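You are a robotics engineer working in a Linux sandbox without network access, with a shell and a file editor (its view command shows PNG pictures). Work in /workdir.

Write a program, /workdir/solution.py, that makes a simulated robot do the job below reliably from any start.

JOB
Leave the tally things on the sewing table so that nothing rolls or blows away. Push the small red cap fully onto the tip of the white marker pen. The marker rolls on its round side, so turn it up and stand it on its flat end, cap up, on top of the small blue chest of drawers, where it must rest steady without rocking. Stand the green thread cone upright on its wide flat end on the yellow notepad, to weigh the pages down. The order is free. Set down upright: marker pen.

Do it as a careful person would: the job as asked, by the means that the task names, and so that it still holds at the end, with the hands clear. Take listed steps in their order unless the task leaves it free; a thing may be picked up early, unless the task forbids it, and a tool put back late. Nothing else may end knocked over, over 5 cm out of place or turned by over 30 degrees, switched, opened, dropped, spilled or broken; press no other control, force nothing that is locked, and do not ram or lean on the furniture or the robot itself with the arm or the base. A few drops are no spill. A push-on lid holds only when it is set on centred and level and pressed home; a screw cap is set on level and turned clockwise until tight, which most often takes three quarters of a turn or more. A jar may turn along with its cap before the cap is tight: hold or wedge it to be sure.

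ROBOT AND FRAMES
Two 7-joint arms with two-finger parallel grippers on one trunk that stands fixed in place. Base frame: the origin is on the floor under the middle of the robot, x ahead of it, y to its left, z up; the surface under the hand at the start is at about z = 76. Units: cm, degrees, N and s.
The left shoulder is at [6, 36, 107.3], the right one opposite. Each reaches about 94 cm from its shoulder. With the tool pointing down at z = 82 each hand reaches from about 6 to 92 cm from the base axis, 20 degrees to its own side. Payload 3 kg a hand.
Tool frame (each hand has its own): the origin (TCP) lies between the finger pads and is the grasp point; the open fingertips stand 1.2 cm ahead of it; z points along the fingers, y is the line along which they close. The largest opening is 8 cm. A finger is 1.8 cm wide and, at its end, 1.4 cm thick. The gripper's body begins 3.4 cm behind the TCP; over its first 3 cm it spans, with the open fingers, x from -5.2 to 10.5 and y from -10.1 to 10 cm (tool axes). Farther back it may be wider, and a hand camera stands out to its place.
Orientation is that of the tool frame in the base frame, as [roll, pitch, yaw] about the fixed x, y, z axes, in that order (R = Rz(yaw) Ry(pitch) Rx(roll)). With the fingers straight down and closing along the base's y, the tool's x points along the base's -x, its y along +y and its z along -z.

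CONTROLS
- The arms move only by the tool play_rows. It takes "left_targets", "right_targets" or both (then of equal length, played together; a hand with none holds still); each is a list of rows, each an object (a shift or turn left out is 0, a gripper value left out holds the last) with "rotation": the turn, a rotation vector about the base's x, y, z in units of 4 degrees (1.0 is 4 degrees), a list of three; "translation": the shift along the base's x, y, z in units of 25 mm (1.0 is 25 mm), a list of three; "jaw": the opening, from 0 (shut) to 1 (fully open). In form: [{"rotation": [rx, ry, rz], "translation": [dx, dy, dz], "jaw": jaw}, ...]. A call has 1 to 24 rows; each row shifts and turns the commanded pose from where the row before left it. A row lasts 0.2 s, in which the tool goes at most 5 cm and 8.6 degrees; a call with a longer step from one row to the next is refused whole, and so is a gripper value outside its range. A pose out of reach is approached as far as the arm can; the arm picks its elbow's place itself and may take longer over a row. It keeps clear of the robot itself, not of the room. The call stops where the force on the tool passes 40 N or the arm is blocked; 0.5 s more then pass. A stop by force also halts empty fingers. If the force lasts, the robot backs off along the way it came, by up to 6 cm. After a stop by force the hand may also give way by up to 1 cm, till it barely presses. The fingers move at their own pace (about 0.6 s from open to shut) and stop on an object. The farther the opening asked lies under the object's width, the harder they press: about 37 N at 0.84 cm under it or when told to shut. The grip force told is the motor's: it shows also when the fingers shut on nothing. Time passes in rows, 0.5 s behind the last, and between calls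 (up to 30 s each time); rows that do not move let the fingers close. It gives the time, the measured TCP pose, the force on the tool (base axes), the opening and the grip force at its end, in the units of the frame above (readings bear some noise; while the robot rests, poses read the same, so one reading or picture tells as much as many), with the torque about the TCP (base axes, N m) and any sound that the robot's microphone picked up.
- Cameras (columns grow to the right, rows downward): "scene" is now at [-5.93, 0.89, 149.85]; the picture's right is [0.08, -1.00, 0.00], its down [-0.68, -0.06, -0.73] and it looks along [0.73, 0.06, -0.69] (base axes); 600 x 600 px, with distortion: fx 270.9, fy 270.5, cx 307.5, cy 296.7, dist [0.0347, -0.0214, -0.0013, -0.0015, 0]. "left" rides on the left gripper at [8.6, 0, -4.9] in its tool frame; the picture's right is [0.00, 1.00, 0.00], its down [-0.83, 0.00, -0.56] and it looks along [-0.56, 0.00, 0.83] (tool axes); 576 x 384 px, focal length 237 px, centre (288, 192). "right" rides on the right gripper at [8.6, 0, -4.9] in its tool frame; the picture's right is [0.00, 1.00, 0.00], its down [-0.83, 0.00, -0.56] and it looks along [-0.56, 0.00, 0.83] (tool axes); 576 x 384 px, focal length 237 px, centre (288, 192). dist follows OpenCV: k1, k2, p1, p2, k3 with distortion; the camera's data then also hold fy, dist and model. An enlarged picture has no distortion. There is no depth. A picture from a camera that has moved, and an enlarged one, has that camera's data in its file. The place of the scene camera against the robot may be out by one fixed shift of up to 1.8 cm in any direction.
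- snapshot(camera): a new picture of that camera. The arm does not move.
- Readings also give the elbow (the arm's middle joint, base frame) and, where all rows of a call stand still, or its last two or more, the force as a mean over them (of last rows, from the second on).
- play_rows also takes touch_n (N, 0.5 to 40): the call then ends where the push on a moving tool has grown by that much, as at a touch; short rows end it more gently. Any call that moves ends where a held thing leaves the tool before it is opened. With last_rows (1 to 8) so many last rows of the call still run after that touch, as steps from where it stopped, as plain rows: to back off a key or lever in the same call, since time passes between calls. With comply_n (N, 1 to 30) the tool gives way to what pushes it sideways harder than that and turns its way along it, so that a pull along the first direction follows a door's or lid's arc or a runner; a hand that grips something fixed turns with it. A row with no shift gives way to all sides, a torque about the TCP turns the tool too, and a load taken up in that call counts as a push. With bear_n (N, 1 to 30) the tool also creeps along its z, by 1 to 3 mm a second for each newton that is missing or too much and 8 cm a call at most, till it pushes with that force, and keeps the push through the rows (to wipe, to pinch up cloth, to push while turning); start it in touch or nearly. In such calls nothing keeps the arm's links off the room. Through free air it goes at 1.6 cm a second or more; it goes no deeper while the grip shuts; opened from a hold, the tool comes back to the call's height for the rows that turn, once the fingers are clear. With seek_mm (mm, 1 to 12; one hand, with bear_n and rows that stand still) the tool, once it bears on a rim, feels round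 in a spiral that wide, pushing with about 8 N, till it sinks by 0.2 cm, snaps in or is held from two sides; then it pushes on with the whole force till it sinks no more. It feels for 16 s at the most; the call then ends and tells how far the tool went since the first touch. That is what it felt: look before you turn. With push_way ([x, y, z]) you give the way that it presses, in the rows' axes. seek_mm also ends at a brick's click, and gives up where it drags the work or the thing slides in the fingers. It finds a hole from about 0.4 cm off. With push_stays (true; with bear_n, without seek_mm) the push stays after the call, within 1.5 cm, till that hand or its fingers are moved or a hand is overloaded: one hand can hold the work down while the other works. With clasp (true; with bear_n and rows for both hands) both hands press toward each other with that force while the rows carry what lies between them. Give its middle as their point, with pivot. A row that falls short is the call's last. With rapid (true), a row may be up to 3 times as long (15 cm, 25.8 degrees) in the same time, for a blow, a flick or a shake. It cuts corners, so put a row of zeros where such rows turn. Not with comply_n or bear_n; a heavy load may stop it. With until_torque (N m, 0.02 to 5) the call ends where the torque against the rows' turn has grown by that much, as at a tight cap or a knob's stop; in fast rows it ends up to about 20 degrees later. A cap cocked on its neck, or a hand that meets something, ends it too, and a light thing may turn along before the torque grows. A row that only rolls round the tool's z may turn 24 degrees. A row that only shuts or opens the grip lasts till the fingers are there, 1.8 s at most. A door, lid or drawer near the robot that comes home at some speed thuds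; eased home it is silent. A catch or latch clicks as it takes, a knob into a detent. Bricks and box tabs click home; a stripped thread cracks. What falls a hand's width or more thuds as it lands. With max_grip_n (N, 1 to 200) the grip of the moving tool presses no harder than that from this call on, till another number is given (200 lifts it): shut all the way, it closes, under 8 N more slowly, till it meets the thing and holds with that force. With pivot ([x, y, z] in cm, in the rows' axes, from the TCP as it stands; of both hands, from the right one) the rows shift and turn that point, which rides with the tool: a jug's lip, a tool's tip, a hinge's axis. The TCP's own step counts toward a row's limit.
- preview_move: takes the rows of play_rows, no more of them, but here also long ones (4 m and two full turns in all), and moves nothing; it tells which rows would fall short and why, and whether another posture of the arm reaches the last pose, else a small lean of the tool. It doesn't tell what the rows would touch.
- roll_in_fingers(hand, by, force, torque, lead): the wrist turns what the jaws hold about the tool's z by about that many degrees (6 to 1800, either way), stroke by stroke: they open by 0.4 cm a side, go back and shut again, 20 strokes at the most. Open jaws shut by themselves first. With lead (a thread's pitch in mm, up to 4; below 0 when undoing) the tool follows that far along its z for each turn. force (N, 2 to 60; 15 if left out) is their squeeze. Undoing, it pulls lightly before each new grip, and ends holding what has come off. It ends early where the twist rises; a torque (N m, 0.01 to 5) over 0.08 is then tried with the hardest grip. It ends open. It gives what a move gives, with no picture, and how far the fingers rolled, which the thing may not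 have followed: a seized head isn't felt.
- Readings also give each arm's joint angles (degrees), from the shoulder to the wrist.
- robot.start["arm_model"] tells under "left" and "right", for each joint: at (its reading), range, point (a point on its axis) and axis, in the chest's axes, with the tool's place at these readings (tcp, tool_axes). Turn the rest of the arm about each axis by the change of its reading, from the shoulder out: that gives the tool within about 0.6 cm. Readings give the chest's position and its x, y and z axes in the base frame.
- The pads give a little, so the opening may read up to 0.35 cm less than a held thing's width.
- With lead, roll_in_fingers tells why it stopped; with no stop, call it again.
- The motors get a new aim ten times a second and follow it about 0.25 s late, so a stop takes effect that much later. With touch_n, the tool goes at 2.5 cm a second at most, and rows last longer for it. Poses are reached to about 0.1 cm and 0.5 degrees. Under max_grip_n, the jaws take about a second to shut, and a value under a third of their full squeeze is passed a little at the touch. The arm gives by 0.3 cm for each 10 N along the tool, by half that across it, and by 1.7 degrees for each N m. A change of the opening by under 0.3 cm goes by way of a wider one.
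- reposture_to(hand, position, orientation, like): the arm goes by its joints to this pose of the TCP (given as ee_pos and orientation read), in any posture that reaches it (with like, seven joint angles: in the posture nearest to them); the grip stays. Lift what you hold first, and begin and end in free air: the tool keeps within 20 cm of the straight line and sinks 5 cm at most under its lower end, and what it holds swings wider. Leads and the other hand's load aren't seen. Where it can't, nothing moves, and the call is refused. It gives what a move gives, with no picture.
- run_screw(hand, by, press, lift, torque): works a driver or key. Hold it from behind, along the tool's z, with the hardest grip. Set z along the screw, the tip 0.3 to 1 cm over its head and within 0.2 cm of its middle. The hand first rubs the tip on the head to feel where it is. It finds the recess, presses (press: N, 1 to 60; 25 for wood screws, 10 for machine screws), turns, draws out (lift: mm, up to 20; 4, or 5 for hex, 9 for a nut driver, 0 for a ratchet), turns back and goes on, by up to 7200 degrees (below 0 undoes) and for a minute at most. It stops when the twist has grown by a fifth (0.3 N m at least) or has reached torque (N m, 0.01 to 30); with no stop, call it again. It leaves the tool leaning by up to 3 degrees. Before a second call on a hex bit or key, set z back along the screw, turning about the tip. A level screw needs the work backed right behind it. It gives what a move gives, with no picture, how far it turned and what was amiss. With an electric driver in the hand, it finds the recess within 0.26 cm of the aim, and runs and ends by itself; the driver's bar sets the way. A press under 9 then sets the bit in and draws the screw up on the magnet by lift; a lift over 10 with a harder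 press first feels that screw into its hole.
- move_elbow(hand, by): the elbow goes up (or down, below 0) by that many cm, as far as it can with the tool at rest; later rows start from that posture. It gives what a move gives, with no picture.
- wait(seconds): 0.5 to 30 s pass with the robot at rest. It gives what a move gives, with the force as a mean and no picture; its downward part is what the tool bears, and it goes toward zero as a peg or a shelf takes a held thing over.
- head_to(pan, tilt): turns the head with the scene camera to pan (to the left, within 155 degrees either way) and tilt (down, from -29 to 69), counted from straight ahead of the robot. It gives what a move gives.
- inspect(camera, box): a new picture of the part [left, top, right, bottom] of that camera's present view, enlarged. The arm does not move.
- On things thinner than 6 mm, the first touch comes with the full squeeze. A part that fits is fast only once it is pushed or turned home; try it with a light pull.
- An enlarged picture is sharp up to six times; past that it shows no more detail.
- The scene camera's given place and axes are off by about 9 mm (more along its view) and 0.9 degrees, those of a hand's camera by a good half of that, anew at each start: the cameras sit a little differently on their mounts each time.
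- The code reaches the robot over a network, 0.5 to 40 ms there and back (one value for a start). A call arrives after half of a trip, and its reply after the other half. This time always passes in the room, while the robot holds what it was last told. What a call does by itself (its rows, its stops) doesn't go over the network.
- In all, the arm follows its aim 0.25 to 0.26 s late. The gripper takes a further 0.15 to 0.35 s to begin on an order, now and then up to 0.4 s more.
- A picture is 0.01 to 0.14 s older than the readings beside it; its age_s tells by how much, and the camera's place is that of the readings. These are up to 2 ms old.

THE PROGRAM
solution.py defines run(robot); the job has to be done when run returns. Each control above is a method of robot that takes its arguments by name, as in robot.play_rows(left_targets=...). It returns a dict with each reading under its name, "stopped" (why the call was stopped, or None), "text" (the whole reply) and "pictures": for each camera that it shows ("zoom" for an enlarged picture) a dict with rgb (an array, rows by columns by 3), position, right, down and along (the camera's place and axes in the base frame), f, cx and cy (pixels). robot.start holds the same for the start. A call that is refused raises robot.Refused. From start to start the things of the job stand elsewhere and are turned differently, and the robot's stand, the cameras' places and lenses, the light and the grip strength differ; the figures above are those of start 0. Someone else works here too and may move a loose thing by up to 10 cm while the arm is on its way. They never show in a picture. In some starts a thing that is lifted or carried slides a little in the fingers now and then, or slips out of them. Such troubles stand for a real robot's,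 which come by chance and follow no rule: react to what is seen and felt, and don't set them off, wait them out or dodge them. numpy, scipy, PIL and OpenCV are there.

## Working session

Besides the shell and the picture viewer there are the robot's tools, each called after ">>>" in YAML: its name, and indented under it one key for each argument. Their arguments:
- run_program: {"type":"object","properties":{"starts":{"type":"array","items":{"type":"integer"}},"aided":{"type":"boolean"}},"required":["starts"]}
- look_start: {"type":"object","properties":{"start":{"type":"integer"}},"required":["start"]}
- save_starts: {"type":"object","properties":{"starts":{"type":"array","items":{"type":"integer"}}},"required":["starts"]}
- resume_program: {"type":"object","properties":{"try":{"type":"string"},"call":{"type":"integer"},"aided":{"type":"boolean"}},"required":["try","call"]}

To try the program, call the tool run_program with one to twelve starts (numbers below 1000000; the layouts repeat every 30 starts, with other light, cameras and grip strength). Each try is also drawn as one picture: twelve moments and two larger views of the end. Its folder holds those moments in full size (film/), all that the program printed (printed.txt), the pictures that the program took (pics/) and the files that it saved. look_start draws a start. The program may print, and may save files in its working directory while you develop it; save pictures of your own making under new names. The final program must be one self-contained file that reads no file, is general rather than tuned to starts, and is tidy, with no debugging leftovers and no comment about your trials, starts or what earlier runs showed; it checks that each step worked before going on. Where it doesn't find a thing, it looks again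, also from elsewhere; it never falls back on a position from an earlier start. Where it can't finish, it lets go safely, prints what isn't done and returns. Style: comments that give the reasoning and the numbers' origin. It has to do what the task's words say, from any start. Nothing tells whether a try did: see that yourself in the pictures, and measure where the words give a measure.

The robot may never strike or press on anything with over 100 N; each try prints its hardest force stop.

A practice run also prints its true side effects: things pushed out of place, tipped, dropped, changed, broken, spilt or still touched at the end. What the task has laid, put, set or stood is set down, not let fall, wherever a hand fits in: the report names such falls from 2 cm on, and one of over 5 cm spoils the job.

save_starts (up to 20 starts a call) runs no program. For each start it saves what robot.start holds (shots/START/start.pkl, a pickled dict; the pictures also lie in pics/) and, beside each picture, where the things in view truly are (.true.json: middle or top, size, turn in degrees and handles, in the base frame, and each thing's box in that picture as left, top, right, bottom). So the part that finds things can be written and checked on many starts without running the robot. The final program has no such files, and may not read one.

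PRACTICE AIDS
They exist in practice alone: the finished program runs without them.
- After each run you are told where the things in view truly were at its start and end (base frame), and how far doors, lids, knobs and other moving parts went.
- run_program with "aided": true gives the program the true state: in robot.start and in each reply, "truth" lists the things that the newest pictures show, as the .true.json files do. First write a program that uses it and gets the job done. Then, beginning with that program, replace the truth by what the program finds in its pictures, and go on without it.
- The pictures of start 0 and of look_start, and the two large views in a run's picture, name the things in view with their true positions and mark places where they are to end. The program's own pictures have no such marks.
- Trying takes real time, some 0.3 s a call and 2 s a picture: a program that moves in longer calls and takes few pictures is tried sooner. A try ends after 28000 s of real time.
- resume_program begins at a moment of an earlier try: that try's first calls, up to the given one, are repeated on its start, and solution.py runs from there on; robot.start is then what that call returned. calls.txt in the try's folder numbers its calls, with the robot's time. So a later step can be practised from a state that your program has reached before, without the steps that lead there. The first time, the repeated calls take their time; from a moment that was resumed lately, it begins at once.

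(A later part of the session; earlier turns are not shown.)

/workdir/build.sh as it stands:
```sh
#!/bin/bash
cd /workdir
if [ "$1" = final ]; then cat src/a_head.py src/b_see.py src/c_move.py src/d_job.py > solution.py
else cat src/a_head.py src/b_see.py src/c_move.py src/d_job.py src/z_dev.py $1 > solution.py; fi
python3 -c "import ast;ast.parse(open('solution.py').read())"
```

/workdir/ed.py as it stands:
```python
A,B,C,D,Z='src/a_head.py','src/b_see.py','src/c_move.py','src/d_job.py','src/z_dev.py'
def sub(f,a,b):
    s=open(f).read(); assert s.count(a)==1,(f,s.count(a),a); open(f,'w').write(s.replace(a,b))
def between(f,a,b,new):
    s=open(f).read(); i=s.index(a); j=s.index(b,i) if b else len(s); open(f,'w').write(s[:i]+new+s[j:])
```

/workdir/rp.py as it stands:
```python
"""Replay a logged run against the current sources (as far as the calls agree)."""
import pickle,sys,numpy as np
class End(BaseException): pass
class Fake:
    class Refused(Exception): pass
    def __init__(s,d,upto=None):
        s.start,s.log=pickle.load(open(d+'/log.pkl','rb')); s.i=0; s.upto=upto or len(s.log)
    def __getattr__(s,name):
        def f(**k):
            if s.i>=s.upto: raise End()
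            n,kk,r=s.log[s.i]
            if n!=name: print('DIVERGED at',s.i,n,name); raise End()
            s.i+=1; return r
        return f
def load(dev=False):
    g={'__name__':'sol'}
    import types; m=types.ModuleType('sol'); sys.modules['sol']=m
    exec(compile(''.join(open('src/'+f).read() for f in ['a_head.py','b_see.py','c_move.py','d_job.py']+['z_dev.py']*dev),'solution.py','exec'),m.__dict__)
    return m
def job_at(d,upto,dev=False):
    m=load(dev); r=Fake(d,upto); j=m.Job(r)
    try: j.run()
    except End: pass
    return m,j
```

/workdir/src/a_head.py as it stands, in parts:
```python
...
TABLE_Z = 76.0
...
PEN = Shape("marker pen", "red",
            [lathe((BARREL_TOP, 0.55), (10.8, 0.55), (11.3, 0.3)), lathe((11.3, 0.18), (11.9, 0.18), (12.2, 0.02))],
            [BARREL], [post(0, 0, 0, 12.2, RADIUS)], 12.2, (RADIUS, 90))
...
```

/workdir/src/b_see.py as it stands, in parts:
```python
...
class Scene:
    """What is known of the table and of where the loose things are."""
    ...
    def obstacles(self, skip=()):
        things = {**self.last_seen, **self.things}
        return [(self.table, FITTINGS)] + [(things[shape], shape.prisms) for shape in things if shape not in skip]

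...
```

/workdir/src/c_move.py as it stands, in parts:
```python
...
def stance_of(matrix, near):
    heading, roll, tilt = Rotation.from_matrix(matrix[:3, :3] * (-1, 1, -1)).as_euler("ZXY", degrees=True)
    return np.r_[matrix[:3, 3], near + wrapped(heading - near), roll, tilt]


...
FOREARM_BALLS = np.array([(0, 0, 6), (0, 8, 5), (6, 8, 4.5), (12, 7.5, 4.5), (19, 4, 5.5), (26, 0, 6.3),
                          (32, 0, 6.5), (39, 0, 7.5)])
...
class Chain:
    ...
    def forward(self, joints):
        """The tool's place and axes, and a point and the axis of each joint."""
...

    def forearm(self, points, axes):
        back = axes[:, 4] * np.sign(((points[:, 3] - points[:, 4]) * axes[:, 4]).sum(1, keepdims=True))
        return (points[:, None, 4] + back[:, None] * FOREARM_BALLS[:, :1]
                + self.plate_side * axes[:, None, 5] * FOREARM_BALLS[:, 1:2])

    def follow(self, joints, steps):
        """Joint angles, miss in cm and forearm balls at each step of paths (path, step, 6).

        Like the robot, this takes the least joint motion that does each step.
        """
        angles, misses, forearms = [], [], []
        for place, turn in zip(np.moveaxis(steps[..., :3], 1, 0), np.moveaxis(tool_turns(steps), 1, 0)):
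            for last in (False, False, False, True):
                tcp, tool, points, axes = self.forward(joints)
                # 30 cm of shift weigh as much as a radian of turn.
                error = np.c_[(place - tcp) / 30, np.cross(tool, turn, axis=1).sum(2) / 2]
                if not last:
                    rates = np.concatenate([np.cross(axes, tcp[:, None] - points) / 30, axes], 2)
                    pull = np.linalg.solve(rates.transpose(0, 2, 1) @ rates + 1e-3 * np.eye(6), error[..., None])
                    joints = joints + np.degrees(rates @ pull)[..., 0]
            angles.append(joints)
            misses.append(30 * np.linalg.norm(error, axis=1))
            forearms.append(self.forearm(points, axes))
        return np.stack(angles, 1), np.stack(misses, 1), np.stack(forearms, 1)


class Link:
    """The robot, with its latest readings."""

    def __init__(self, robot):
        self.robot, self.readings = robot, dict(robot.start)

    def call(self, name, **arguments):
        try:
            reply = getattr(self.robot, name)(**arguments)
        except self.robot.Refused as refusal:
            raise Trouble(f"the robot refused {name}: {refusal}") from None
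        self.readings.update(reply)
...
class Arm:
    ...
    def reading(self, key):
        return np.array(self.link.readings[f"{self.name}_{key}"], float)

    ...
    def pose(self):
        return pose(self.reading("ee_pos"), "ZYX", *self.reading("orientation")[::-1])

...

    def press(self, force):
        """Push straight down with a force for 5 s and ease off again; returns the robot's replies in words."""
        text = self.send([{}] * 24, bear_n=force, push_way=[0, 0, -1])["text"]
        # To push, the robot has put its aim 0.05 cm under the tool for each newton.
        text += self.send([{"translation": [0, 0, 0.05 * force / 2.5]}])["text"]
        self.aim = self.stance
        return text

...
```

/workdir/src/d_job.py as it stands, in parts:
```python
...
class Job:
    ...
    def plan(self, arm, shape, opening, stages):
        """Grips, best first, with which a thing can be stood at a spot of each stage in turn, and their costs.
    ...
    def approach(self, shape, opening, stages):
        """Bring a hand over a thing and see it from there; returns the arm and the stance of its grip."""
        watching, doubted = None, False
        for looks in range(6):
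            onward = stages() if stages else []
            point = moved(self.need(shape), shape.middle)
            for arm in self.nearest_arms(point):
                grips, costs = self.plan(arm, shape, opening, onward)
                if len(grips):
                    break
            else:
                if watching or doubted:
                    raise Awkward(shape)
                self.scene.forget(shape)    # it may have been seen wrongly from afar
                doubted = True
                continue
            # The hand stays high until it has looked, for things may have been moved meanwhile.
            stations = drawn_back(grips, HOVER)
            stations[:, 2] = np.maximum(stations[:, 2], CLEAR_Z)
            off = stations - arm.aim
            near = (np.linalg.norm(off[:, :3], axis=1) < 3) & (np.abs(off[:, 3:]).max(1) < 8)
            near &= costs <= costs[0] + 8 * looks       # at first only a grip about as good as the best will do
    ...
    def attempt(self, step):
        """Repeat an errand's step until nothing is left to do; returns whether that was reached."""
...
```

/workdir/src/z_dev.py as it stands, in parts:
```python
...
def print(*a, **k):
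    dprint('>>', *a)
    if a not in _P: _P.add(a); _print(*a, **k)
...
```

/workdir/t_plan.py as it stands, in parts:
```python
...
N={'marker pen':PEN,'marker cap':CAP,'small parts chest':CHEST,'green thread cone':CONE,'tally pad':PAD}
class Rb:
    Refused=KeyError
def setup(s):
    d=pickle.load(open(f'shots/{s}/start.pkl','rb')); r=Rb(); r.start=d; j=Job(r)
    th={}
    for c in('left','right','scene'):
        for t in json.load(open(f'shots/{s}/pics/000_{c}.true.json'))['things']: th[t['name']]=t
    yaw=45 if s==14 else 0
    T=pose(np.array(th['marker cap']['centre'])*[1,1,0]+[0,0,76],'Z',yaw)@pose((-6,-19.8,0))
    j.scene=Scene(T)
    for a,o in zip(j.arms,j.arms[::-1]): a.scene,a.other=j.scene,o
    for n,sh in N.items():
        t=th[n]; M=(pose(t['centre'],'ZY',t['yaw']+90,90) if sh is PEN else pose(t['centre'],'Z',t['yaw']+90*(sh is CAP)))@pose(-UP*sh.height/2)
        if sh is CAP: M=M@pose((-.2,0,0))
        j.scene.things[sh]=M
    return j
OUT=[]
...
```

```bash
cd /workdir && ./build.sh final && cat mk_drops.py t_rec.py t_any.py t_3037b.py
```

```text
"""a fixed sample of places where a dropped thing may come to lie"""
from t_plan import *
rng=np.random.default_rng(5)
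TRUE=[post(14,-4,0,53,0.7),post(14,-4,0,2,2.0),post(6.5,-4,6.5,7,4.5),post(21.5,-4,6.5,7,4.5),crate((35,90),(13,27),(0,25)),crate((47,68),(-7,0),(0,7))]
cases=[]
for s in range(30):
  j=setup(s); th=j.scene.things; sc=j.scene; c0=th[CAP][:3,3]; mid=moved(th[PEN],PEN.middle); spot=j.free_spots(PEN,mid)[0][0]
  cone=pose(j.spots_on(PAD)[0][0])
  for kind,sh,n in (('cap',CAP,8),('pen',PEN,3),('capped',CAPPED,3)):
    a,b={'cap':(c0,spot),'pen':(moved(th[PEN],UP*6),spot),'capped':(spot,th[CHEST][:3,3])}[kind]
    obs=[(sc.table,TRUE),(th[CHEST],CHEST.prisms),(cone,CONE.prisms)]+{'cap':[(pose(spot),PEN.prisms)],'pen':[(th[CAP],CAP.prisms)],'capped':[]}[kind]
    k=0
    while k<n:
        p=a+(b-a)*rng.uniform(); d=rng.uniform(0,360); far=rng.exponential(9 if sh is CAP else 6); h=d+90+rng.normal(0,40); spin=rng.uniform(-100,100)+180
        def M(t):
            q=moved(pose(p,'Z',d),(t,0,0)); return pose((q[0],q[1],76.9),'ZYZ',h,90,spin)@pose(-UP*sh.height/2)
        def free(t):
            pts=moved(M(t),np.outer(np.linspace(0,sh.height,9),UP))
            return min(pr.distance(local(X,pts)).min() for X,prs in obs for pr in prs)>0.9
        if not free(0): continue
        t=0
        while t<far and free(t+.2): t+=.2
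        if t<far: t=max(t-rng.exponential(1.0),0)
        q=moved(M(t),UP*sh.height/2)
        if sc.from_edge(q)<1 or sc.over(PAD,q,-2): continue
        cases.append((s,kind,M(t),spot,cone)); k+=1
pickle.dump(cases,open('drops.pkl','wb')); print(len(cases))
"""whole recovery for chosen cases"""
import sys; IDS=sys.argv[1:]; sys.argv=[sys.argv[0],'src','cap']
from t_any import *
import io,contextlib
def mk(s,pen,cap,h):
    j=setup(s); th=j.scene.things; th[CONE]=pose(j.spots_on(PAD)[0][0]); th[PEN]=pose(pen); th[CAP]=pose(cap,'ZY',h,90)@pose(-UP*2.35); return j,CAP
def give(self,arm):
    M=arm.pose@arm.hold; sh=arm.load; mid=moved(M,UP*sh.height/2); M=pose((*mid[:2],76.9),'ZY',heading_of(M[:3,2]),90)@pose(-UP*sh.height/2)
    self.scene.things[sh]=M; arm.load=arm.hold=None; arm.link.readings[arm.name+'_opening']=4.5
    arm.go([shifted(arm.aim,UP*np.clip(CLEAR_Z-arm.aim[2],4,12))]); OUT.append('LAID')
Job.give_up_load=give
Scene.forget=lambda s,sh:None
_take=Job.take
def take(self,shape,stages=None):
    M=self.scene.things[shape]; arm=_take(self,shape,stages)
    OUT.append(f"T:{shape.name[:6]}"+('' if stages else f"(any {arm.name[0]} h{arm.aim[3]:.0f} t{arm.aim[5]:.0f} mid{np.round(local(arm.pose,moved(M,UP*shape.height/2)),1).tolist()} askew{wrapped(arm.aim[3]-heading_of(M[:3,2]),180):.0f})")); return arm
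Job.take=take
for i in IDS:
    j,sh={'a':lambda:mk(15,(65.2,35.8,76),(70.8,5.1,76.9),155),'b':lambda:mk(20,(68.9,34,76),(63.9,9.6,76.9),77)}.get(i,lambda:case(CASES[int(i)]))()
    text=info(j,sh); OUT.clear(); f=io.StringIO(); t0=time.time()
    with contextlib.redirect_stdout(f): ok=j.attempt(j.marker_step)
    print(i,'ok' if ok else 'FAIL '+text+' '+f.getvalue().strip().splitlines()[-1][9:50],' '.join(o for o in OUT if o[:2] in('T:','LA','MI')),'%.0fs'%(time.time()-t0),flush=True)
"""is any grip free?  usage: t_any.py model kind"""
from t_plan import *
model,kinds=sys.argv[1],sys.argv[2].split(',')
rest=[crate((4,26),(-5,-3),(49.5,51.5))]+m.FITTINGS[-3:]
def stand(low): return [post(14.3,-4,0,53,1.0),post(14.3,-4,0,.5,2.3),crate((6.8,21.8),(-4.7,-3.3),(low-.9,6.5)),post(6.8,-4,low,7.2,4.9),post(6.8,-4,low,14.2,.7),post(21.8,-4,low,7.2,4.9),post(21.8,-4,low,19.2,3.6)]
if model=='thin': m.FITTINGS[:]=stand(6.2)+rest
if model=='thick': m.FITTINGS[:]=stand(3.7)+rest
def case(c):
    s,kind,M,spot,cone=c; j=setup(s); th=j.scene.things; th[CONE]=cone; sh={'cap':CAP,'pen':PEN,'capped':CAPPED}[kind]
    if kind=='cap': th[PEN]=pose(spot)
    if kind=='capped': del th[PEN],th[CAP]; j.loose=[CHEST,CONE,PAD,CAPPED]
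    th[sh]=M; return j,sh
def info(j,sh):
    th=j.scene.things; M=th[sh]; p=moved(M,UP*sh.height/2)
    return f"gap {min(pr.distance(local(th[CHEST],p)) for pr in CHEST.prisms):.1f} at {np.round(local(j.scene.table,p)[:2]).astype(int).tolist()} h{heading_of(M[:3,2]):.0f} chest {np.round(local(j.scene.table,th[CHEST][:3,3])[:2]).astype(int).tolist()} {wrapped(heading_of(th[CHEST][:3,0]),180):.0f}"+(f" pen {np.linalg.norm((p-th[PEN][:3,3])[:2]):.0f}" if sh is CAP else '')
CASES=pickle.load(open('drops.pkl','rb'))
if __name__=='__main__':
  n=0; bad=0
  for i,c in enumerate(CASES):
    if c[1] not in kinds: continue
    j,sh=case(c); p=moved(c[2],sh.middle); n+=1
    if not any(len(j.plan(a,sh,o,[])[0]) for a in j.nearest_arms(p) for o in (8.0,)): bad+=1; print(i,c[0],c[1],info(j,sh),flush=True)
  print(model,bad,'of',n)
import t_plan
from t_plan import *
np.set_printoptions(precision=1,suppress=True,linewidth=200)
j=setup(7)
j.scene.things[PEN]=pose((87.3,2.7,76.9),'ZY',-64+90,90)@pose(-UP*6.1)
j.scene.things[CONE]=pose((79,-36.2,76.8))
arm=j.arms[0]; op=8
st,c,al=j.grips(PEN,j.scene.things[PEN],False)
obstacles=j.scene.obstacles(skip=[PEN])
def rm(st):
    turns=np.swapaxes(tool_turns(st),1,2); fb=finger_balls(op)
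    return np.minimum(arm.room(HAND_BALLS[:,:3]@turns+st[:,None,:3],HAND_BALLS[:,3],obstacles,76),arm.room(fb[:,:3]@turns+st[:,None,:3],fb[:,3],obstacles,0))
ok=(rm(st)>.4)&np.isfinite(c); st=st[ok]
paths=np.stack([np.broadcast_to(arm.aim,st.shape),drawn_back(st,7),st],1)
q,miss,fa=arm.chain.follow(np.tile(arm.reading('joint angles'),(len(paths),1)),subdivide(paths,2,6))
q2,miss2,_=arm.chain.follow(np.tile(arm.reading('joint angles'),(len(paths),1)),subdivide(paths[:,:2],8,18))
mar=np.minimum(q-arm.chain.limits[:,0],arm.chain.limits[:,1]-q).min((1,2))
fr=arm.room(fa[:,-1],FOREARM_BALLS[:,2],obstacles,76)
for i in np.flatnonzero((miss.max(1)<.5)&(mar>0)):
    print(st[i],'room',rm(st[i:i+1]),'hover',rm(drawn_back(st[i:i+1],7)),'up',rm(shifted(st[i:i+1],UP[None]*7)),'fore %.1f mar %.0f q4 %.0f miss2 %.1f'%(fr[i],mar[i],q[i,-1,3],miss2[i].max()))
```

```bash
cd /workdir && cat src/b_see.py
```

```text
# ------------------------------------------------------------------------------------ seeing

# The hand camera on the tool as built: columns are the picture's right, down and line of view.
CAMERA_MOUNT = np.array([[0, -0.8265, -0.563, 8.6], [1, 0, 0, 0], [0, -0.563, 0.8265, -4.9], [0, 0, 0, 1]])
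# Corners of the dark face that a finger pad turns to the camera; y counts from the gripping face.
PAD_FACE = np.array([[0.94, 0.89, 1.02], [0.7, 0.02, 1.18], [0.94, 0, -0.52], [1.0, 0.91, -0.55]])
FINGER_PARTS = [block((-1.0, 1.0), (-0.03, 1.45), (-1.0, 1.25)),
                np.vstack([block((-1.0, 1.05), (0, 1.5), (-0.6,)), block((-1.1, 1.1), (0.2, 3.0), (-3.6,))])]
HAND_FRONT = block((-2.2, 2.2), (-10, 10), (-4.4, -3.4))      # shows at the foot of the picture


def finger_points(points, opening):
    """The same points on both fingers, in the tool frame."""
    return [(points + (0, opening / 2, 0)) * (1, side, 1) for side in (1, -1)]


def calibrate_mount(picture, opening):
    """Find where a hand camera really sits (up to 1.3 cm off) from the two pads in its picture."""
    grey = np.log(cv2.GaussianBlur(picture["rgb"].astype(np.float32).mean(2), (0, 0), 0.8) + 8)
    slopes = [cv2.Sobel(grey, cv2.CV_32F, 1 - k, k) / 8 for k in (0, 1)]

    def pixels(seen):
        return seen[..., :2] / seen[..., 2:] * picture["f"] + (picture["cx"], picture["cy"])

    points, normals = [], []
    for face in finger_points(PAD_FACE, opening):
        corners = pixels(local(CAMERA_MOUNT, face))
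        for i in range(4):
            normal = (corners[i] - corners[i - 1])[::-1] * (1, -1)
            normal *= np.sign(normal @ (corners[i] - corners.mean(0))) / np.linalg.norm(normal)
            points.append(np.linspace(face[i - 1], face[i], 12)[1:-1])
            normals.append(np.tile(normal, (10, 1)))
    points, normals = local(CAMERA_MOUNT, np.vstack(points)), np.vstack(normals)

    def contrast(seen):
        # The face is darker than all around it; tanh keeps one strong edge from deciding alone.
        at = np.moveaxis(pixels(seen)[..., ::-1] - 0.5, -1, 0)
        rise = sum(map_coordinates(slopes[k], at, order=1) * normals[:, k] for k in (0, 1))
        return np.tanh(rise / 0.12).mean(-1)

    across = np.arange(-1.2, 1.21, 0.06)
    shifts = np.stack(np.meshgrid(across, across, np.arange(-1.68, 1.7, 0.12)), -1).reshape(-1, 3)
    first = np.r_[shifts[contrast(points - shifts[:, None]).argmax()], 0]
    simplex = first + np.vstack([np.zeros(4), np.diag([0.05, 0.05, 0.05, 0.5])])
    result = minimize(lambda x: -contrast(local(pose(x[:3], "Z", x[3]), points)), first, method="Nelder-Mead",
                      options={"initial_simplex": simplex, "xatol": 2e-3, "fatol": 1e-4})
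    return CAMERA_MOUNT @ pose(result.x[:3], "Z", result.x[3])


def white_gains(picture):
    """Gains that take out a camera's colour cast: most of what is bright here is grey or white."""
    pixels = picture["rgb"][::4, ::4].reshape(-1, 3).astype(np.float32)
    top, low = pixels.max(1), pixels.min(1)
    grey = pixels[(top < 245) & (low > 70) & (low > 0.7 * top)]
    return np.median(grey[:, 1:2] / grey, 0) if len(grey) > 50 else np.ones(3, np.float32)


class View:
    """A picture with its camera's pose, and the fingers and held thing that stand in its way."""

    def __init__(self, picture, camera, gains, hand=(), load=None):
        self.camera, self.hand, self.load = camera, list(hand), load or {}
        self.f, self.centre = picture["f"], np.array([picture["cx"], picture["cy"]])
        rgb = picture["rgb"]
        if picture.get("dist") is not None:
            lens = np.array([[self.f, 0, self.centre[0]], [0, self.f, self.centre[1]], [0, 0, 1]])
            rgb = cv2.undistort(rgb, lens, np.array(picture["dist"], float))
        # Overexposed white has lost its cast, so the gains must not give it the opposite one.
        balanced = np.minimum(rgb * gains, 255 * gains.min())
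        self.image = cv2.GaussianBlur(balanced.astype(np.float32), (0, 0), 0.8)
        self.size = np.array(rgb.shape[1::-1])
        self.masks = {}

    def project(self, points):
        seen = local(self.camera, points)
        return seen[..., :2] / np.maximum(seen[..., 2:], 0.5) * self.f + self.centre

    def depth(self, point):
        return local(self.camera, point)[..., 2]

    def hit(self, pixels, height):
        """Where the rays through pixels meet a level plane (far away, if they never do)."""
        flat = (np.asarray(pixels, float) - self.centre) / self.f
        rays = np.concatenate([flat, np.ones_like(flat[..., :1])], -1) @ self.camera[:3, :3].T
        return self.camera[:3, 3] + rays * (height - self.camera[2, 3]) / np.minimum(rays[..., 2:], -1e-3)

    def paint(self, parts):
        canvas = np.zeros(self.size[::-1], np.uint8)
        for part in parts:
            if self.depth(part).max() > 1:
                hull = cv2.convexHull(np.clip(self.project(part) - 0.5, -2e4, 2e4).astype(np.float32))
                cv2.fillConvexPoly(canvas, np.round(hull * 16).astype(np.int32), 1, shift=4)
        return canvas > 0

    def mask(self, colour):
        """Pixels of a colour. Shares of the brightness are used, so that shade does not matter."""
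        if colour not in self.masks:
            r, g, b = np.moveaxis(self.image, -1, 0)
            if colour == "red":
                strength = r - np.maximum(g, b)
                gate = strength > np.maximum(0.25 * r, 12)
            elif colour == "green":
                strength = g - np.maximum(r, b)
                gate = strength > 0.13 * g + 1.8       # under the hand the cone is all but black
            elif colour == "yellow":
                strength = np.minimum(r, g) - b
                gate = (strength > 0.14 * g) & (g > 0.88 * r) & (g > 70)
            else:   # slate: its green lies half way from red to blue, that of the blue crate near red
                strength = b - r
                gate = (strength > 8 + 0.035 * b) & (g - r > 0.3 * strength) & (g - r < 0.75 * strength)
            # A blurred edge lies where the colour has fallen to half of what it is just inside.
            inside = cv2.dilate(np.where(gate, strength, 0), np.ones((5, 5)))
            self.masks[colour] = (inside > 0) & (strength > 0.5 * inside)
        return self.masks[colour]

    def outside(self, parts, pixels):
        """Signed distance in pixels from the joint outline of convex parts."""
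        distances = []
        for part in parts:
            hull = cv2.convexHull(self.project(part).astype(np.float32))[:, 0].astype(float)
            normals = (np.roll(hull, -1, 0) - hull)[:, ::-1] * (1, -1)
            normals /= np.maximum(np.linalg.norm(normals, axis=1, keepdims=True), 1e-9)
            distances.append((pixels @ normals.T - (normals * hull).sum(1)).max(1))
        return np.min(distances, 0)


# What other things may do to a pixel, as bits: show the same colour there, or stand in front.
ALIKE, HIDDEN = 1, 2


def outline(mask, cover):
    """Points (column, row, veiled) on the edge of a mask, leaving out those of other things of its colour.

    A veiled point may be where something in front begins: the thing reaches at least that far.
    """
    alike, hidden = (cv2.dilate(cover & bit, np.ones((5, 5))) > 0 for bit in (ALIKE, HIDDEN))
    rows, columns = np.nonzero((mask[1:] != mask[:-1]) & ~alike[1:])
    level = np.c_[columns + 0.5, rows + 1.0, hidden[rows, columns]]
    rows, columns = np.nonzero((mask[:, 1:] != mask[:, :-1]) & ~alike[:, 1:])
    return np.vstack([level, np.c_[columns + 1.0, rows + 0.5, hidden[rows, columns]]])


def fit(view, shape, points, pose_of, first, spread, slack=0.5):
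    """Move a model until its outline runs through the points; returns its pose.

    pose_of turns parameters into a pose, and spread is how far each is expected from first.
    The tolerance narrows from slack times the thing's width, so that edges of other things drop
    out. Points inside the outline count less, as glare and unknown things in front make such edges.
    """
    def distances(x):
        matrix = pose_of(x)
        beyond = view.outside([moved(matrix, part) for part in shape.coloured], points[:, :2])
        # The colour also ends where pale faces and plain parts begin.
        for part in shape.pale_faces(matrix, view.camera[:3, 3]) + [moved(matrix, part) for part in shape.plain]:
            rim = -view.outside([part], points[:, :2])
            beyond = np.where(np.abs(rim) < np.abs(beyond), rim, beyond)
        return np.where(points[:, 2], np.maximum(beyond, 0), beyond)

    x, spread = np.array(first, float), np.array(spread, float)
    width = np.ptp(view.project(moved(pose_of(x), np.vstack(shape.coloured))), axis=0).min()
    points = points[::len(points) // 200 + 1]
    for tolerance in np.geomspace(max(slack * width, 3), max(0.015 * width, 1.5), 12) if len(points) >= 10 else ():
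        now = distances(x)
        slopes = np.array([distances(x + step) - now for step in np.diag(spread * 0.004)]).T / 0.004
        # Neighbouring points err together, so all of them count as some 60 separate ones.
        weights = np.where(now < 0, 0.6, 1) / (1 + (now / tolerance) ** 2) ** 2 * 60 / len(points) / tolerance ** 2
        stiffness = slopes.T @ (weights[:, None] * slopes) + np.eye(len(x))
        x -= spread * np.linalg.solve(stiffness, slopes.T @ (weights * now) + (x - first) / spread)
    return pose_of(x)


def misfit(view, shape, matrix, cover, spill_counts=True):
    """Share of a thing's area, at this pose, on which picture and model disagree; infinite if unseen.

    They disagree where the colour leaves gaps in the model, and where it spills over its outline.
    """
    parts = [moved(matrix, part) for part in shape.coloured]
    if view.depth(parts[0]).min() < 1:
        return np.inf
    camera, heights = local(matrix, view.camera[:3, 3])[2], shape.coloured[0][:, 2]
    in_front = [part for part in shape.plain
                if (camera < heights.min() if part[:, 2].mean() < heights.min() else camera > heights.max())]
    drawn, mask = view.paint(parts), view.mask(shape.colour)
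    model = drawn & (cover & HIDDEN == 0) & ~view.paint([moved(matrix, part) for part in in_front])
    whole = cv2.contourArea(cv2.convexHull(view.project(parts[0]).astype(np.float32)))
    if model.sum() < max(0.3 * whole, 8):
        return np.inf
    labels = cv2.connectedComponents(mask.astype(np.uint8))[1]
    spill = np.isin(labels, np.unique(labels[model & mask])) & ~drawn & (cover & ALIKE == 0)
    gaps = model & ~mask
    # Pale faces leave holes in the colour, and glare may do so anywhere on the smooth chest.
    pale = view.paint(shape.pale_faces(matrix, view.camera[:3, 3]))
    excused = np.where(pale, 0.9, 0.5 * (shape is CHEST))[gaps].sum()
    # What is half hidden is easier to match wrongly.
    doubt = 0.2 * max(1 - (model & (cover == 0)).sum() / whole, 0)
    return (spill_counts * spill.sum() + gaps.sum() - excused) / model.sum() + doubt


def wrong_end(view, matrix):
    """Whether the cap's end that faces the camera belies a pose. Its outline is much the same either way round."""
    eye = local(matrix, view.camera[:3, 3]) - CAP.middle
    if abs(eye[2]) - CAP_HEIGHT / 2 < 0.15 * np.linalg.norm(eye):       # neither end shows
        return False
    mouth = eye[2] < 0
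    rings = [view.project(moved(matrix, lathe((0 if mouth else CAP_HEIGHT, radius)))) for radius in (0.2, 0.72)]
    middle, rim = (np.median(map_coordinates(view.image[..., 0], ring.T[::-1] - 0.5, order=1)) for ring in rings)
    return mouth != (middle < 0.88 * rim)       # the bore is a third darker than its rim, the top is even


def best(results):
    """The (misfit, pose) with the least misfit."""
    return min(results, key=lambda result: result[0], default=(np.inf, None))


def find_table(views):
    """The pose of the middle of the table's front edge, from its bright rim against the floor."""
    points, inward, weights = [], [], []
    for view in views:
        grey = cv2.GaussianBlur(view.image.min(2), (0, 0), 1.0)
        level = (np.log(grey + 10) * 45).astype(np.uint8)
        rows, columns = np.nonzero(cv2.Canny(level, 40, 70) & (cv2.dilate(grey, np.ones((7, 7))) > 95))
        along = np.dstack([cv2.Sobel(grey, cv2.CV_32F, 0, 1), -cv2.Sobel(grey, cv2.CV_32F, 1, 0)])[rows, columns]
        pixels = np.c_[columns, rows] + 0.5
        at = view.hit(pixels, TABLE_Z)[:, :2]
        along = view.hit(pixels + along / (np.hypot(*along.T)[:, None] + 1e-6), TABLE_Z)[:, :2] - at
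        near = np.hypot(*at.T) < 140
        points.append(at[near])
        inward.append((along[:, ::-1] * (1, -1) / (np.hypot(*along.T)[:, None] + 1e-9))[near])
        # The scene camera's place is known three times worse than that of a hand's.
        weights.append(np.full(near.sum(), 1.0 if view.hand else 0.3))
    points, inward, weights = np.vstack(points), np.vstack(inward), np.concatenate(weights)

    def vote(offsets, chosen, low, high):
        edges = np.arange(low, high, 0.5)
        counts = np.histogram(offsets[chosen], edges, weights=weights[chosen])[0]
        votes = np.convolve(counts, [0.5, 1, 1, 1, 0.5], "same")
        return votes.max(), edges[votes.argmax()] + 0.25

    results = []
    for yaw in np.arange(-120, 120, 0.5):
        axes = pose((0, 0, 0), "Z", yaw)[:2, :2]
        (x, y), (to_x, to_y) = (points @ axes).T, (inward @ axes).T
        front_votes, front = vote(x, to_x > 0.97, 25, 85)
        side_votes, middle = vote(y + np.sign(to_y) * TABLE_HALF_WIDTH, (np.abs(to_y) > 0.97) & (x > front), -30, 30)
        results.append((np.sqrt(front_votes * side_votes), yaw, front, middle))
    votes, yaw, front, middle = max(results)
    # Both a front and a side edge must have shown over some 40 pixels.
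    return pose((0, 0, TABLE_Z), "Z", yaw) @ pose((front, middle, 0)) if votes > 40 else None


def stands(matrix):
    return matrix[2, 2] > 0.9


class Scene:
    """What is known of the table and of where the loose things are."""

    def __init__(self, table):
        self.table = table
        self.things = {}
        self.last_seen = {}     # where a thing that has gone from sight may still be

    def forget(self, shape):
        self.last_seen[shape] = self.things.pop(shape)

    def remove(self, shape):
        """Take a thing off the table's plan; returns the pose it had."""
        self.last_seen.pop(shape, None)
        return self.things.pop(shape)

    def from_edge(self, points):
        """How far in from the nearest edge of the table points lie."""
        x, y, _ = np.moveaxis(local(self.table, points), -1, 0)
        return np.minimum(x, TABLE_HALF_WIDTH - np.abs(y))

    def on_table(self, point):
        """Whether a point lies in the part of the table that is searched, give or take 3 cm."""
        return self.from_edge(point) > -3 and local(self.table, point)[0] < WORK_DEPTH

    def over(self, base, point, margin=0.0):
        """Whether a point lies over the chest or the pad, that far in from its edge."""
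        return base in self.things and bool(
            (np.abs(local(self.things[base], point)[:2]) < np.array(base.prisms[0].half[:2]) - margin).all())

    def bases(self, point):
        """Those of chest and pad that lie under a point."""
        return [base for base in (CHEST, PAD) if self.over(base, point) and point[2] > TABLE_Z + base.height - 0.5]

    def floor(self, point):
        """Height of the surface that something at this point rests on."""
        return TABLE_Z + max((base.height for base in self.bases(point)), default=0)

    def obstacles(self, skip=()):
        things = {**self.last_seen, **self.things}
        return [(self.table, FITTINGS)] + [(things[shape], shape.prisms) for shape in things if shape not in skip]

    def room(self, points, skip):
        """The distance from points to the nearest obstacle."""
        return np.min([prism.distance(local(matrix, points))
                       for matrix, prisms in self.obstacles(skip) for prism in prisms], 0)

    def lookalikes(self, shape):
        """Corner points of the things outside the job that have this thing's colour."""
        parts = [moved(self.table, prism.corners()) for prism in RED_FITTINGS]
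        parts += [moved(self.things[PAD], end) for end in BINDING if PAD in self.things]
        return parts if shape.colour == "red" else []

    def cover(self, view, shape, point):
        """What the known things do to each pixel, for a thing at this point."""
        solids = [moved(self.table, prism.corners()) for prism in FITTINGS]
        alike = self.lookalikes(shape)
        # The camera looks in between the fingers, so they hide nothing of a slim thing that they hold.
        hiding = view.hand[:1] if shape in view.load and shape is not CONE else list(view.hand)
        for other, matrix in {**self.things, **view.load}.items():
            if other not in (shape, PAD) and not self.over(other, point):
                (hiding if other in view.load else solids).extend(other.parts(matrix))
                if other.colour == shape.colour:
                    alike += [surroundings(part, matrix, 0.2) for part in other.coloured]
        eye = view.camera[:3, 3]
        hiding += [solid for solid in solids if shape not in view.load and
                   (shape is PAD or np.hypot(*(solid.mean(0) - eye)[:2]) < np.hypot(*(point - eye)[:2]))]
        return (ALIKE * view.paint(alike) + HIDDEN * view.paint(hiding)).astype(np.uint8)

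    def agreement(self, view, shape):
        """The misfit of a thing at the place where it is thought to be, and the part of it due to gaps."""
        if shape not in self.things:
            return np.inf, np.inf
        matrix = self.things[shape]
        cover = self.cover(view, shape, moved(matrix, shape.middle))
        return misfit(view, shape, matrix, cover), misfit(view, shape, matrix, cover, spill_counts=False)

    def patches(self, view, shape):
        """Where patches of the right colour and size lie, as (point, height of the surface under it)."""
        held = [part for other, matrix in view.load.items() for part in other.parts(matrix)]
        mask = view.mask(shape.colour) & ~view.paint(held + self.lookalikes(shape))
        _, _, stats, centres = cv2.connectedComponentsWithStats(mask.astype(np.uint8))
        size = np.ptp(shape.coloured[0], axis=0)
        broadside = size.prod() / size.min()
        rises = [shape.middle[2]] + ([shape.lying[0]] if shape.lying else [])
        found = []
        for area, centre in zip(stats[1:, cv2.CC_STAT_AREA], centres[1:] + 0.5):
            for floor in (TABLE_Z, TABLE_Z + PAD.height, TABLE_Z + CHEST.height) if shape.lying else (TABLE_Z,):
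                points = [view.hit(centre, floor + rise) for rise in rises]
                # Seen end on or half hidden it is much smaller, and the chest shows up to three faces.
                points = [point for point in points if self.on_table(point)
                          and (not shape.lying or self.floor(point) == floor)
                          and area >= 8 and 0.12 < area * (view.depth(point) / view.f) ** 2 / broadside < 2.5]
                found += [(point, floor) for point in points[:1]]
        return found

    def match(self, view, shape, point, floor):
        """The best (misfit, pose) for a thing that rests on the floor given and shows at this point."""
        cover = self.cover(view, shape, point)
        reach = 1.3 * np.ptp(shape.coloured[0], axis=0).max() * view.f / view.depth(point)
        points = outline(view.mask(shape.colour), cover)
        points = points[np.linalg.norm(points[:, :2] - view.project(point), axis=1) < reach]
        # A guess is (height of the origin, lean, heading, spin, slack, handicap, the point's height over the middle).
        guesses = [(floor, 0, 0, spin, 0.5, 0.01, 0) for spin in shape.spins]
        if shape is CHEST:      # seen from the front, only its top shows the colour
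            guesses += [(floor, 0, 0, spin, 0.2, 0.01, shape.middle[2]) for spin in shape.spins]
        if shape is CONE and PAD in self.things:        # with its foot half on the pad it leans away from it
            away = heading_of(point - self.things[PAD][:3, 3])
            guesses += [(TABLE_Z + rise, lean, away, 0, 0.5, 0.04, 0) for rise, lean in ((0.5, 8), (0.9, 15))]
        if shape.lying:
            lying = (floor + shape.lying[0], shape.lying[1])
            guesses += [(*lying, heading, spin, 0.5, 0.01, 0) for heading in range(0, 360, 60) for spin in shape.spins]
        if shape in self.things:
            # The known pose wins a tie: a clip before or behind the cap does not show in its outline.
            known = self.things[shape]
            if stands(known):
                guesses.append((floor, 0, 0, heading_of(known[:3, 0]), 0.15, 0, 0))
            else:
                guesses.append((*lying, heading_of(known[:3, 2]), heading_of(known[2, :2] * (-1, 1)), 0.15, 0, 0))
        results = []
        for origin, lean, heading, spin, slack, handicap, above in guesses if len(points) >= 10 else ():
            height = origin + shape.middle[2] * np.cos(np.radians(lean))
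            at = view.hit(view.project(point), height + above)

            def pose_of(x):
                return pose((x[0], x[1], height), "ZYZ", x[2], lean, x[3]) @ pose(-shape.middle)

            if height > view.camera[2, 3] - 1:
                continue
            spread = (5, 5, 40 if lean else 1e-3, 40)
            matrix = fit(view, shape, points, pose_of, (*at[:2], heading, spin), spread, slack)
            if not stands(matrix):      # from afar it can look the same lying and standing; standing is the safer guess
                handicap += 0.002 * view.depth(at) + 0.06 * (shape is CAP and wrong_end(view, matrix))
            elif lean and (self.over(PAD, matrix[:3, 3], 2) or not self.over(PAD, matrix[:3, 3], -4)):
                continue
            if self.on_table(moved(matrix, shape.middle)):
                results.append((misfit(view, shape, matrix, cover) + handicap, matrix))
        return best(results)

    def match_held(self, view, shape, tool, hold):
        """The best (misfit, hold) for a thing in the fingers that was last seen at this hold.

        Flat pads let a thing slide down along them and turn about the line of the grip, but hardly
        otherwise; it may also have been pushed aside as they shut. Such a change is believed only
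        where it explains the picture clearly better.
        """
        cover = self.cover(view, shape, moved(tool @ hold, shape.middle))
        points = outline(view.mask(shape.colour), cover)
        down = -UP @ tool[:3, :3] * (1, 0, 1)

        def result(slide, turn, spread, slack):
            def pose_of(x):
                return tool @ pose(x[:3], "YXZ", *x[3:6]) @ hold @ pose((0, 0, 0), "Z", x[6])

            first = (*(slide * down), turn, 0, 0, 0)
            near = view.outside([surroundings(np.vstack(shape.coloured), pose_of(first), 1.0)], points[:, :2]) < 0
            matrix = fit(view, shape, points[near], pose_of, first, spread, slack)
            return misfit(view, shape, matrix, cover), np.linalg.inv(tool) @ matrix

        error, kept = result(0, 0, (0.15, 0.1, 0.15, 0.7, 0.5, 0.5, 15), 0.15)
        slips = [result(slide, turn, (1, 0.1, 1, 15, 0.5, 0.5, 15), 0.4)
                 for slide in (0, 1, 2.5) for turn in (0, -20, 20) if error > 0.04]
        slips.append(result(0, 0, (0.6, 0.1, 0.6, 0.7, 0.5, 0.5, 15), 0.3))
        if shape is CONE:       # so thick a thing may also stay askew between the pads
            slips.append(result(0, 0, (0.6, 0.3, 0.6, 5, 8, 8, 15), 0.3))
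        return best(slips) if 1.2 * best(slips)[0] + 0.05 < error else (error, kept)
```

```bash
cd /workdir && cp -r src src_bak12 && cat > e35.py <<'EOF'
from ed import *
sub(C,'''    def forearm(self, points, axes):''','''    @staticmethod
    def rates(tcp, points, axes):
        """How each joint shifts and turns the tool; 30 cm of shift weigh as much as a radian of turn."""
        return np.concatenate([np.cross(axes, tcp[:, None] - points) / 30, axes], 2)

    def forearm(self, points, axes):''')
sub(C,'''                # 30 cm of shift weigh as much as a radian of turn.
''','')
sub(C,'''                    rates = np.concatenate([np.cross(axes, tcp[:, None] - points) / 30, axes], 2)
''','''                    rates = self.rates(tcp, points, axes)
''')
sub(C,'''        return np.stack(angles, 1), np.stack(misses, 1), np.stack(forearms, 1)
''','''        return np.stack(angles, 1), np.stack(misses, 1), np.stack(forearms, 1)

    def swivel(self, joints):
        """The elbow's heights and the forearm balls as the elbow swings up with the tool at rest."""
        heights, forearms = [], []
        for _ in range(40):
            tcp, _, points, axes = self.forward(joints[None])
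            heights.append(points[0, 3, 2])
            forearms.append(self.forearm(points, axes)[0])
            idle = np.linalg.svd(self.rates(tcp, points, axes)[0])[0][:, -1]    # the motion that the tool does not feel
            rise = np.cross(axes[0, :3], points[0, 3] - points[0, :3])[:, 2] @ idle[:3]
            joints = joints + 4 * np.sign(rise) * idle
        return np.array(heights), np.array(forearms)
''')
sub(C,'''    def press(self, force):''','''    def raise_elbow(self):
        """Swing the elbow up as far as there is room; returns whether there was any."""
        heights, forearms = self.chain.swivel(self.reading("joint angles"))
        room = self.room(forearms, FOREARM_BALLS[:, 2], self.scene.obstacles(), TABLE_Z)
        rise = (heights - heights[0])[np.minimum.accumulate(room) > self.LEAST_ROOM].max(initial=0)
        if rise > 1:
            self.link.call("move_elbow", hand=self.name, by=float(rise))
        return rise > 1

    def press(self, force):''')
sub(D,'''                grips, costs = self.plan(arm, shape, opening, onward)
                if len(grips):
                    break
''','''                grips, costs = self.plan(arm, shape, opening, onward)
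                # Over a series of moves the elbow drifts aside, and the joints then reach their limits early.
                if not len(grips) and arm.raise_elbow():
                    grips, costs = self.plan(arm, shape, opening, onward)
                if len(grips):
                    break
''')
EOF
python3 e35.py && python3 - <<'EOF'
s=open('/workdir/t_plan.py').read()
if 'def move_elbow' not in s:
    s=s.replace('''class Rb:
    Refused=KeyError
''','''class Rb:
    Refused=KeyError
    def move_elbow(s,hand,by):
        arm=[a for a in s.job.arms if a.name==hand][0]; ch=arm.chain; q=arm.reading('joint angles'); z0=None
        for _ in range(200):
            tcp,_,points,axes=ch.forward(q[None]); z=points[0,3,2]; z0=z0 or z
            idle=np.linalg.svd(ch.rates(tcp,points,axes)[0])[0][:,-1]; rise=np.cross(axes[0,:3],points[0,3]-points[0,:3])[:,2]@idle[:3]
            q2=q+np.sign(rise)*idle
            if z>z0+by-.1 or (q2<ch.limits[:,0]+3).any() or (q2>ch.limits[:,1]-3).any(): break
            q=q2
        OUT.append(f'ELBOW{hand[0]}{by:.1f}{np.round(q).astype(int).tolist()}'.replace(' ',''))
        return {hand+'_joint angles':q}
''').replace("r.start=d; j=Job(r)","r.start=d; j=r.job=Job(r)").replace("yaw=45 if s==14 else 0","yaw=45 if s%30==14 else 0")
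    open('/workdir/t_plan.py','w').write(s)
EOF
cat > t_14b.py <<'EOF'
import t_plan
from t_plan import *
start,log=pickle.load(open('runs/049_start3044/log.pkl','rb'))
for n,h in ((42,120),(46,0)):
    j=setup(14); arm=j.arms[0]
    for _,_,r in log[:n]: j.link.readings.update({k:v for k,v in r.items() if k.startswith('left_')})
    arm.aim=stance_of(arm.pose,h); j.scene.things[PEN]=pose((26.3,73.6,76)); Scene.forget=lambda s,sh:None
    hs,_=arm.chain.swivel(arm.reading('joint angles')); print(hs[0],hs.max(),j.link.readings['left_elbow'], arm.chain.limits.T)
    OUT.clear(); print(j.attempt(j.marker_step),' '.join(OUT))
EOF
export OMP_NUM_THREADS=1; python3 t_14b.py > /tmp/a.txt 2>&1 & python3 t_plan.py 134 164 194 224; wait; cat /tmp/a.txt
```

```text
134 l[18,69,91,-5]c27 ~9,8/10,8/10,8 l[24,73,135,85]c8 l[18,60,165,60]c27 ~9,6/9,19/11,19 l[25,73,135,60]c4 l[23,75,135,60]c8 ~16,15/16,27/19,27 l[39,62,135,60]c9 l[7,78,0,0]c1 l[57,19,-105,45]c5 l[58,23,-90,0]c2 l[58,23,-90,0]c2 l[76,43,-30,0]c4 [] 43s
164 l#2[18,69,91,-5]c25 ~9,8/10,8/10,8 l[24,73,120,85]c8 l[18,60,165,60]c24 ~9,6/9,19/11,19 l#1[25,73,120,60]c6 l[23,76,120,60]c6 ~16,15/16,27/19,27 l[39,62,105,60]c9 l#2[7,78,0,0]c22 l#2[58,17,-90,75]c15 l[52,22,-165,75]c5 l[76,43,-135,75]c5 l#2[7,78,0,0]c23 [] 30s
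194 l#2[18,69,91,-5]c25 ~9,8/10,8/10,8 l[24,73,120,85]c8 l[18,60,165,60]c24 ~9,6/9,19/11,19 l#1[25,73,120,60]c5 l[23,76,120,60]c6 ~16,15/16,27/19,27 l[39,62,105,60]c8 l[7,78,0,0]c1 l[56,19,-120,45]c10 l[58,23,-120,0]c2 l[58,23,-120,0]c2 l[76,43,-60,0]c4 [] 51s
224 l#1[18,69,91,-5]c26 ~9,8/10,8/10,8 l[24,73,120,85]c8 l[18,60,165,60]c25 ~9,6/9,19/11,19 l[25,73,120,60]c5 l[23,76,120,60]c5 ~16,15/16,27/19,27 l[39,62,135,60]c9 l[7,78,0,0]c1 l[56,19,-120,45]c4 l[58,23,-90,0]c2 l[58,23,-90,0]c2 l[76,43,-30,0]c4 [] 47s
113.50045312606717 119.91870982383774 [-6.97, 65.35, 113.62] [[-164.  -99. -164.    6. -164.  -33. -209.]
 [ 164.   99.  164.  174.  164.  179.  119.]]
True ELBOWl6.4[-88,54,3,91,36,113,21] l[18,60,165,60]c29 ~10,6/10,19/12,19 l[26,74,135,60]c4 l[24,76,135,60]c5 ~13,15/13,27/19,27 l[39,62,120,60]c8
129.47774903939842 139.79747722939075 [-6.61, 56.44, 129.55] [[-164.  -99. -164.    6. -164.  -33. -209.]
 [ 164.   99.  164.  174.  164.  179.  119.]]
Setback: no hand can take the cap where it has to go.
Setback: no hand can take the marker pen where it has to go.
Setback: no hand can take the cap where it has to go.
Setback: no hand can take the marker pen where it has to go.
Setback: no hand can take the cap where it has to go.
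Setback: no hand can take the marker pen where it has to go.
Setback: no hand can take the cap where it has to go.
False ELBOWl10.3[-161,33,132,144,-35,91,-13] ELBOWl3.0[-161,33,132,144,-35,91,-13] ELBOWl3.0[-161,33,132,144,-35,91,-13] ELBOWl3.0[-161,33,132,144,-35,91,-13] ELBOWl3.0[-161,33,132,144,-35,91,-13] ELBOWl3.0[-161,33,132,144,-35,91,-13] ELBOWl3.0[-161,33,132,144,-35,91,-13] ELBOWl3.0[-161,33,132,144,-35,91,-13] ELBOWl3.0[-161,33,132,144,-35,91,-13] ELBOWl3.0[-161,33,132,144,-35,91,-13] ELBOWl3.0[-161,33,132,144,-35,91,-13] ELBOWl3.0[-161,33,132,144,-35,91,-13] ELBOWl3.0[-161,33,132,144,-35,91,-13] ELBOWl3.0[-161,33,132,144,-35,91,-13]
```

```bash
cd /workdir && export OMP_NUM_THREADS=1; (python3 t_any.py src cap > /tmp/a.txt 2>&1 & python3 t_any.py src pen,capped > /tmp/b.txt 2>&1; wait); cat /tmp/a.txt /tmp/b.txt
```

```text
Still running in the background as job /tmp/bash_jobs.1000/b51ebaf4a30b (pid 3126).
```

```bash
cat /tmp/a.txt /tmp/b.txt; ps aux | grep t_any | head
```

```text
57 4 cap gap 6.0 at [16, 29] h58 chest [30, 21] 85 pen 3
62 4 cap gap 3.2 at [18, 28] h16 chest [30, 21] 85 pen 6
169 12 cap gap 20.4 at [15, 1] h41 chest [29, 30] 1 pen 11
200 14 cap gap 4.8 at [14, 25] h109 chest [19, 11] 52 pen 5
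245 17 cap gap 3.0 at [19, 25] h139 chest [25, 11] -14 pen 7
254 18 cap gap 2.8 at [18, 26] h79 chest [30, 18] -87 pen 7
267 19 cap gap 3.3 at [17, 27] h132 chest [20, 13] 75 pen 5
287 20 cap gap 3.3 at [18, 22] h77 chest [27, 10] 84 pen 7
107 7 pen gap 1.5 at [22, 23] h160 chest [28, 32] -19
agent     3393  0.0  0.0   4320  2672 ?        S    12:52   0:00 grep t_any
```

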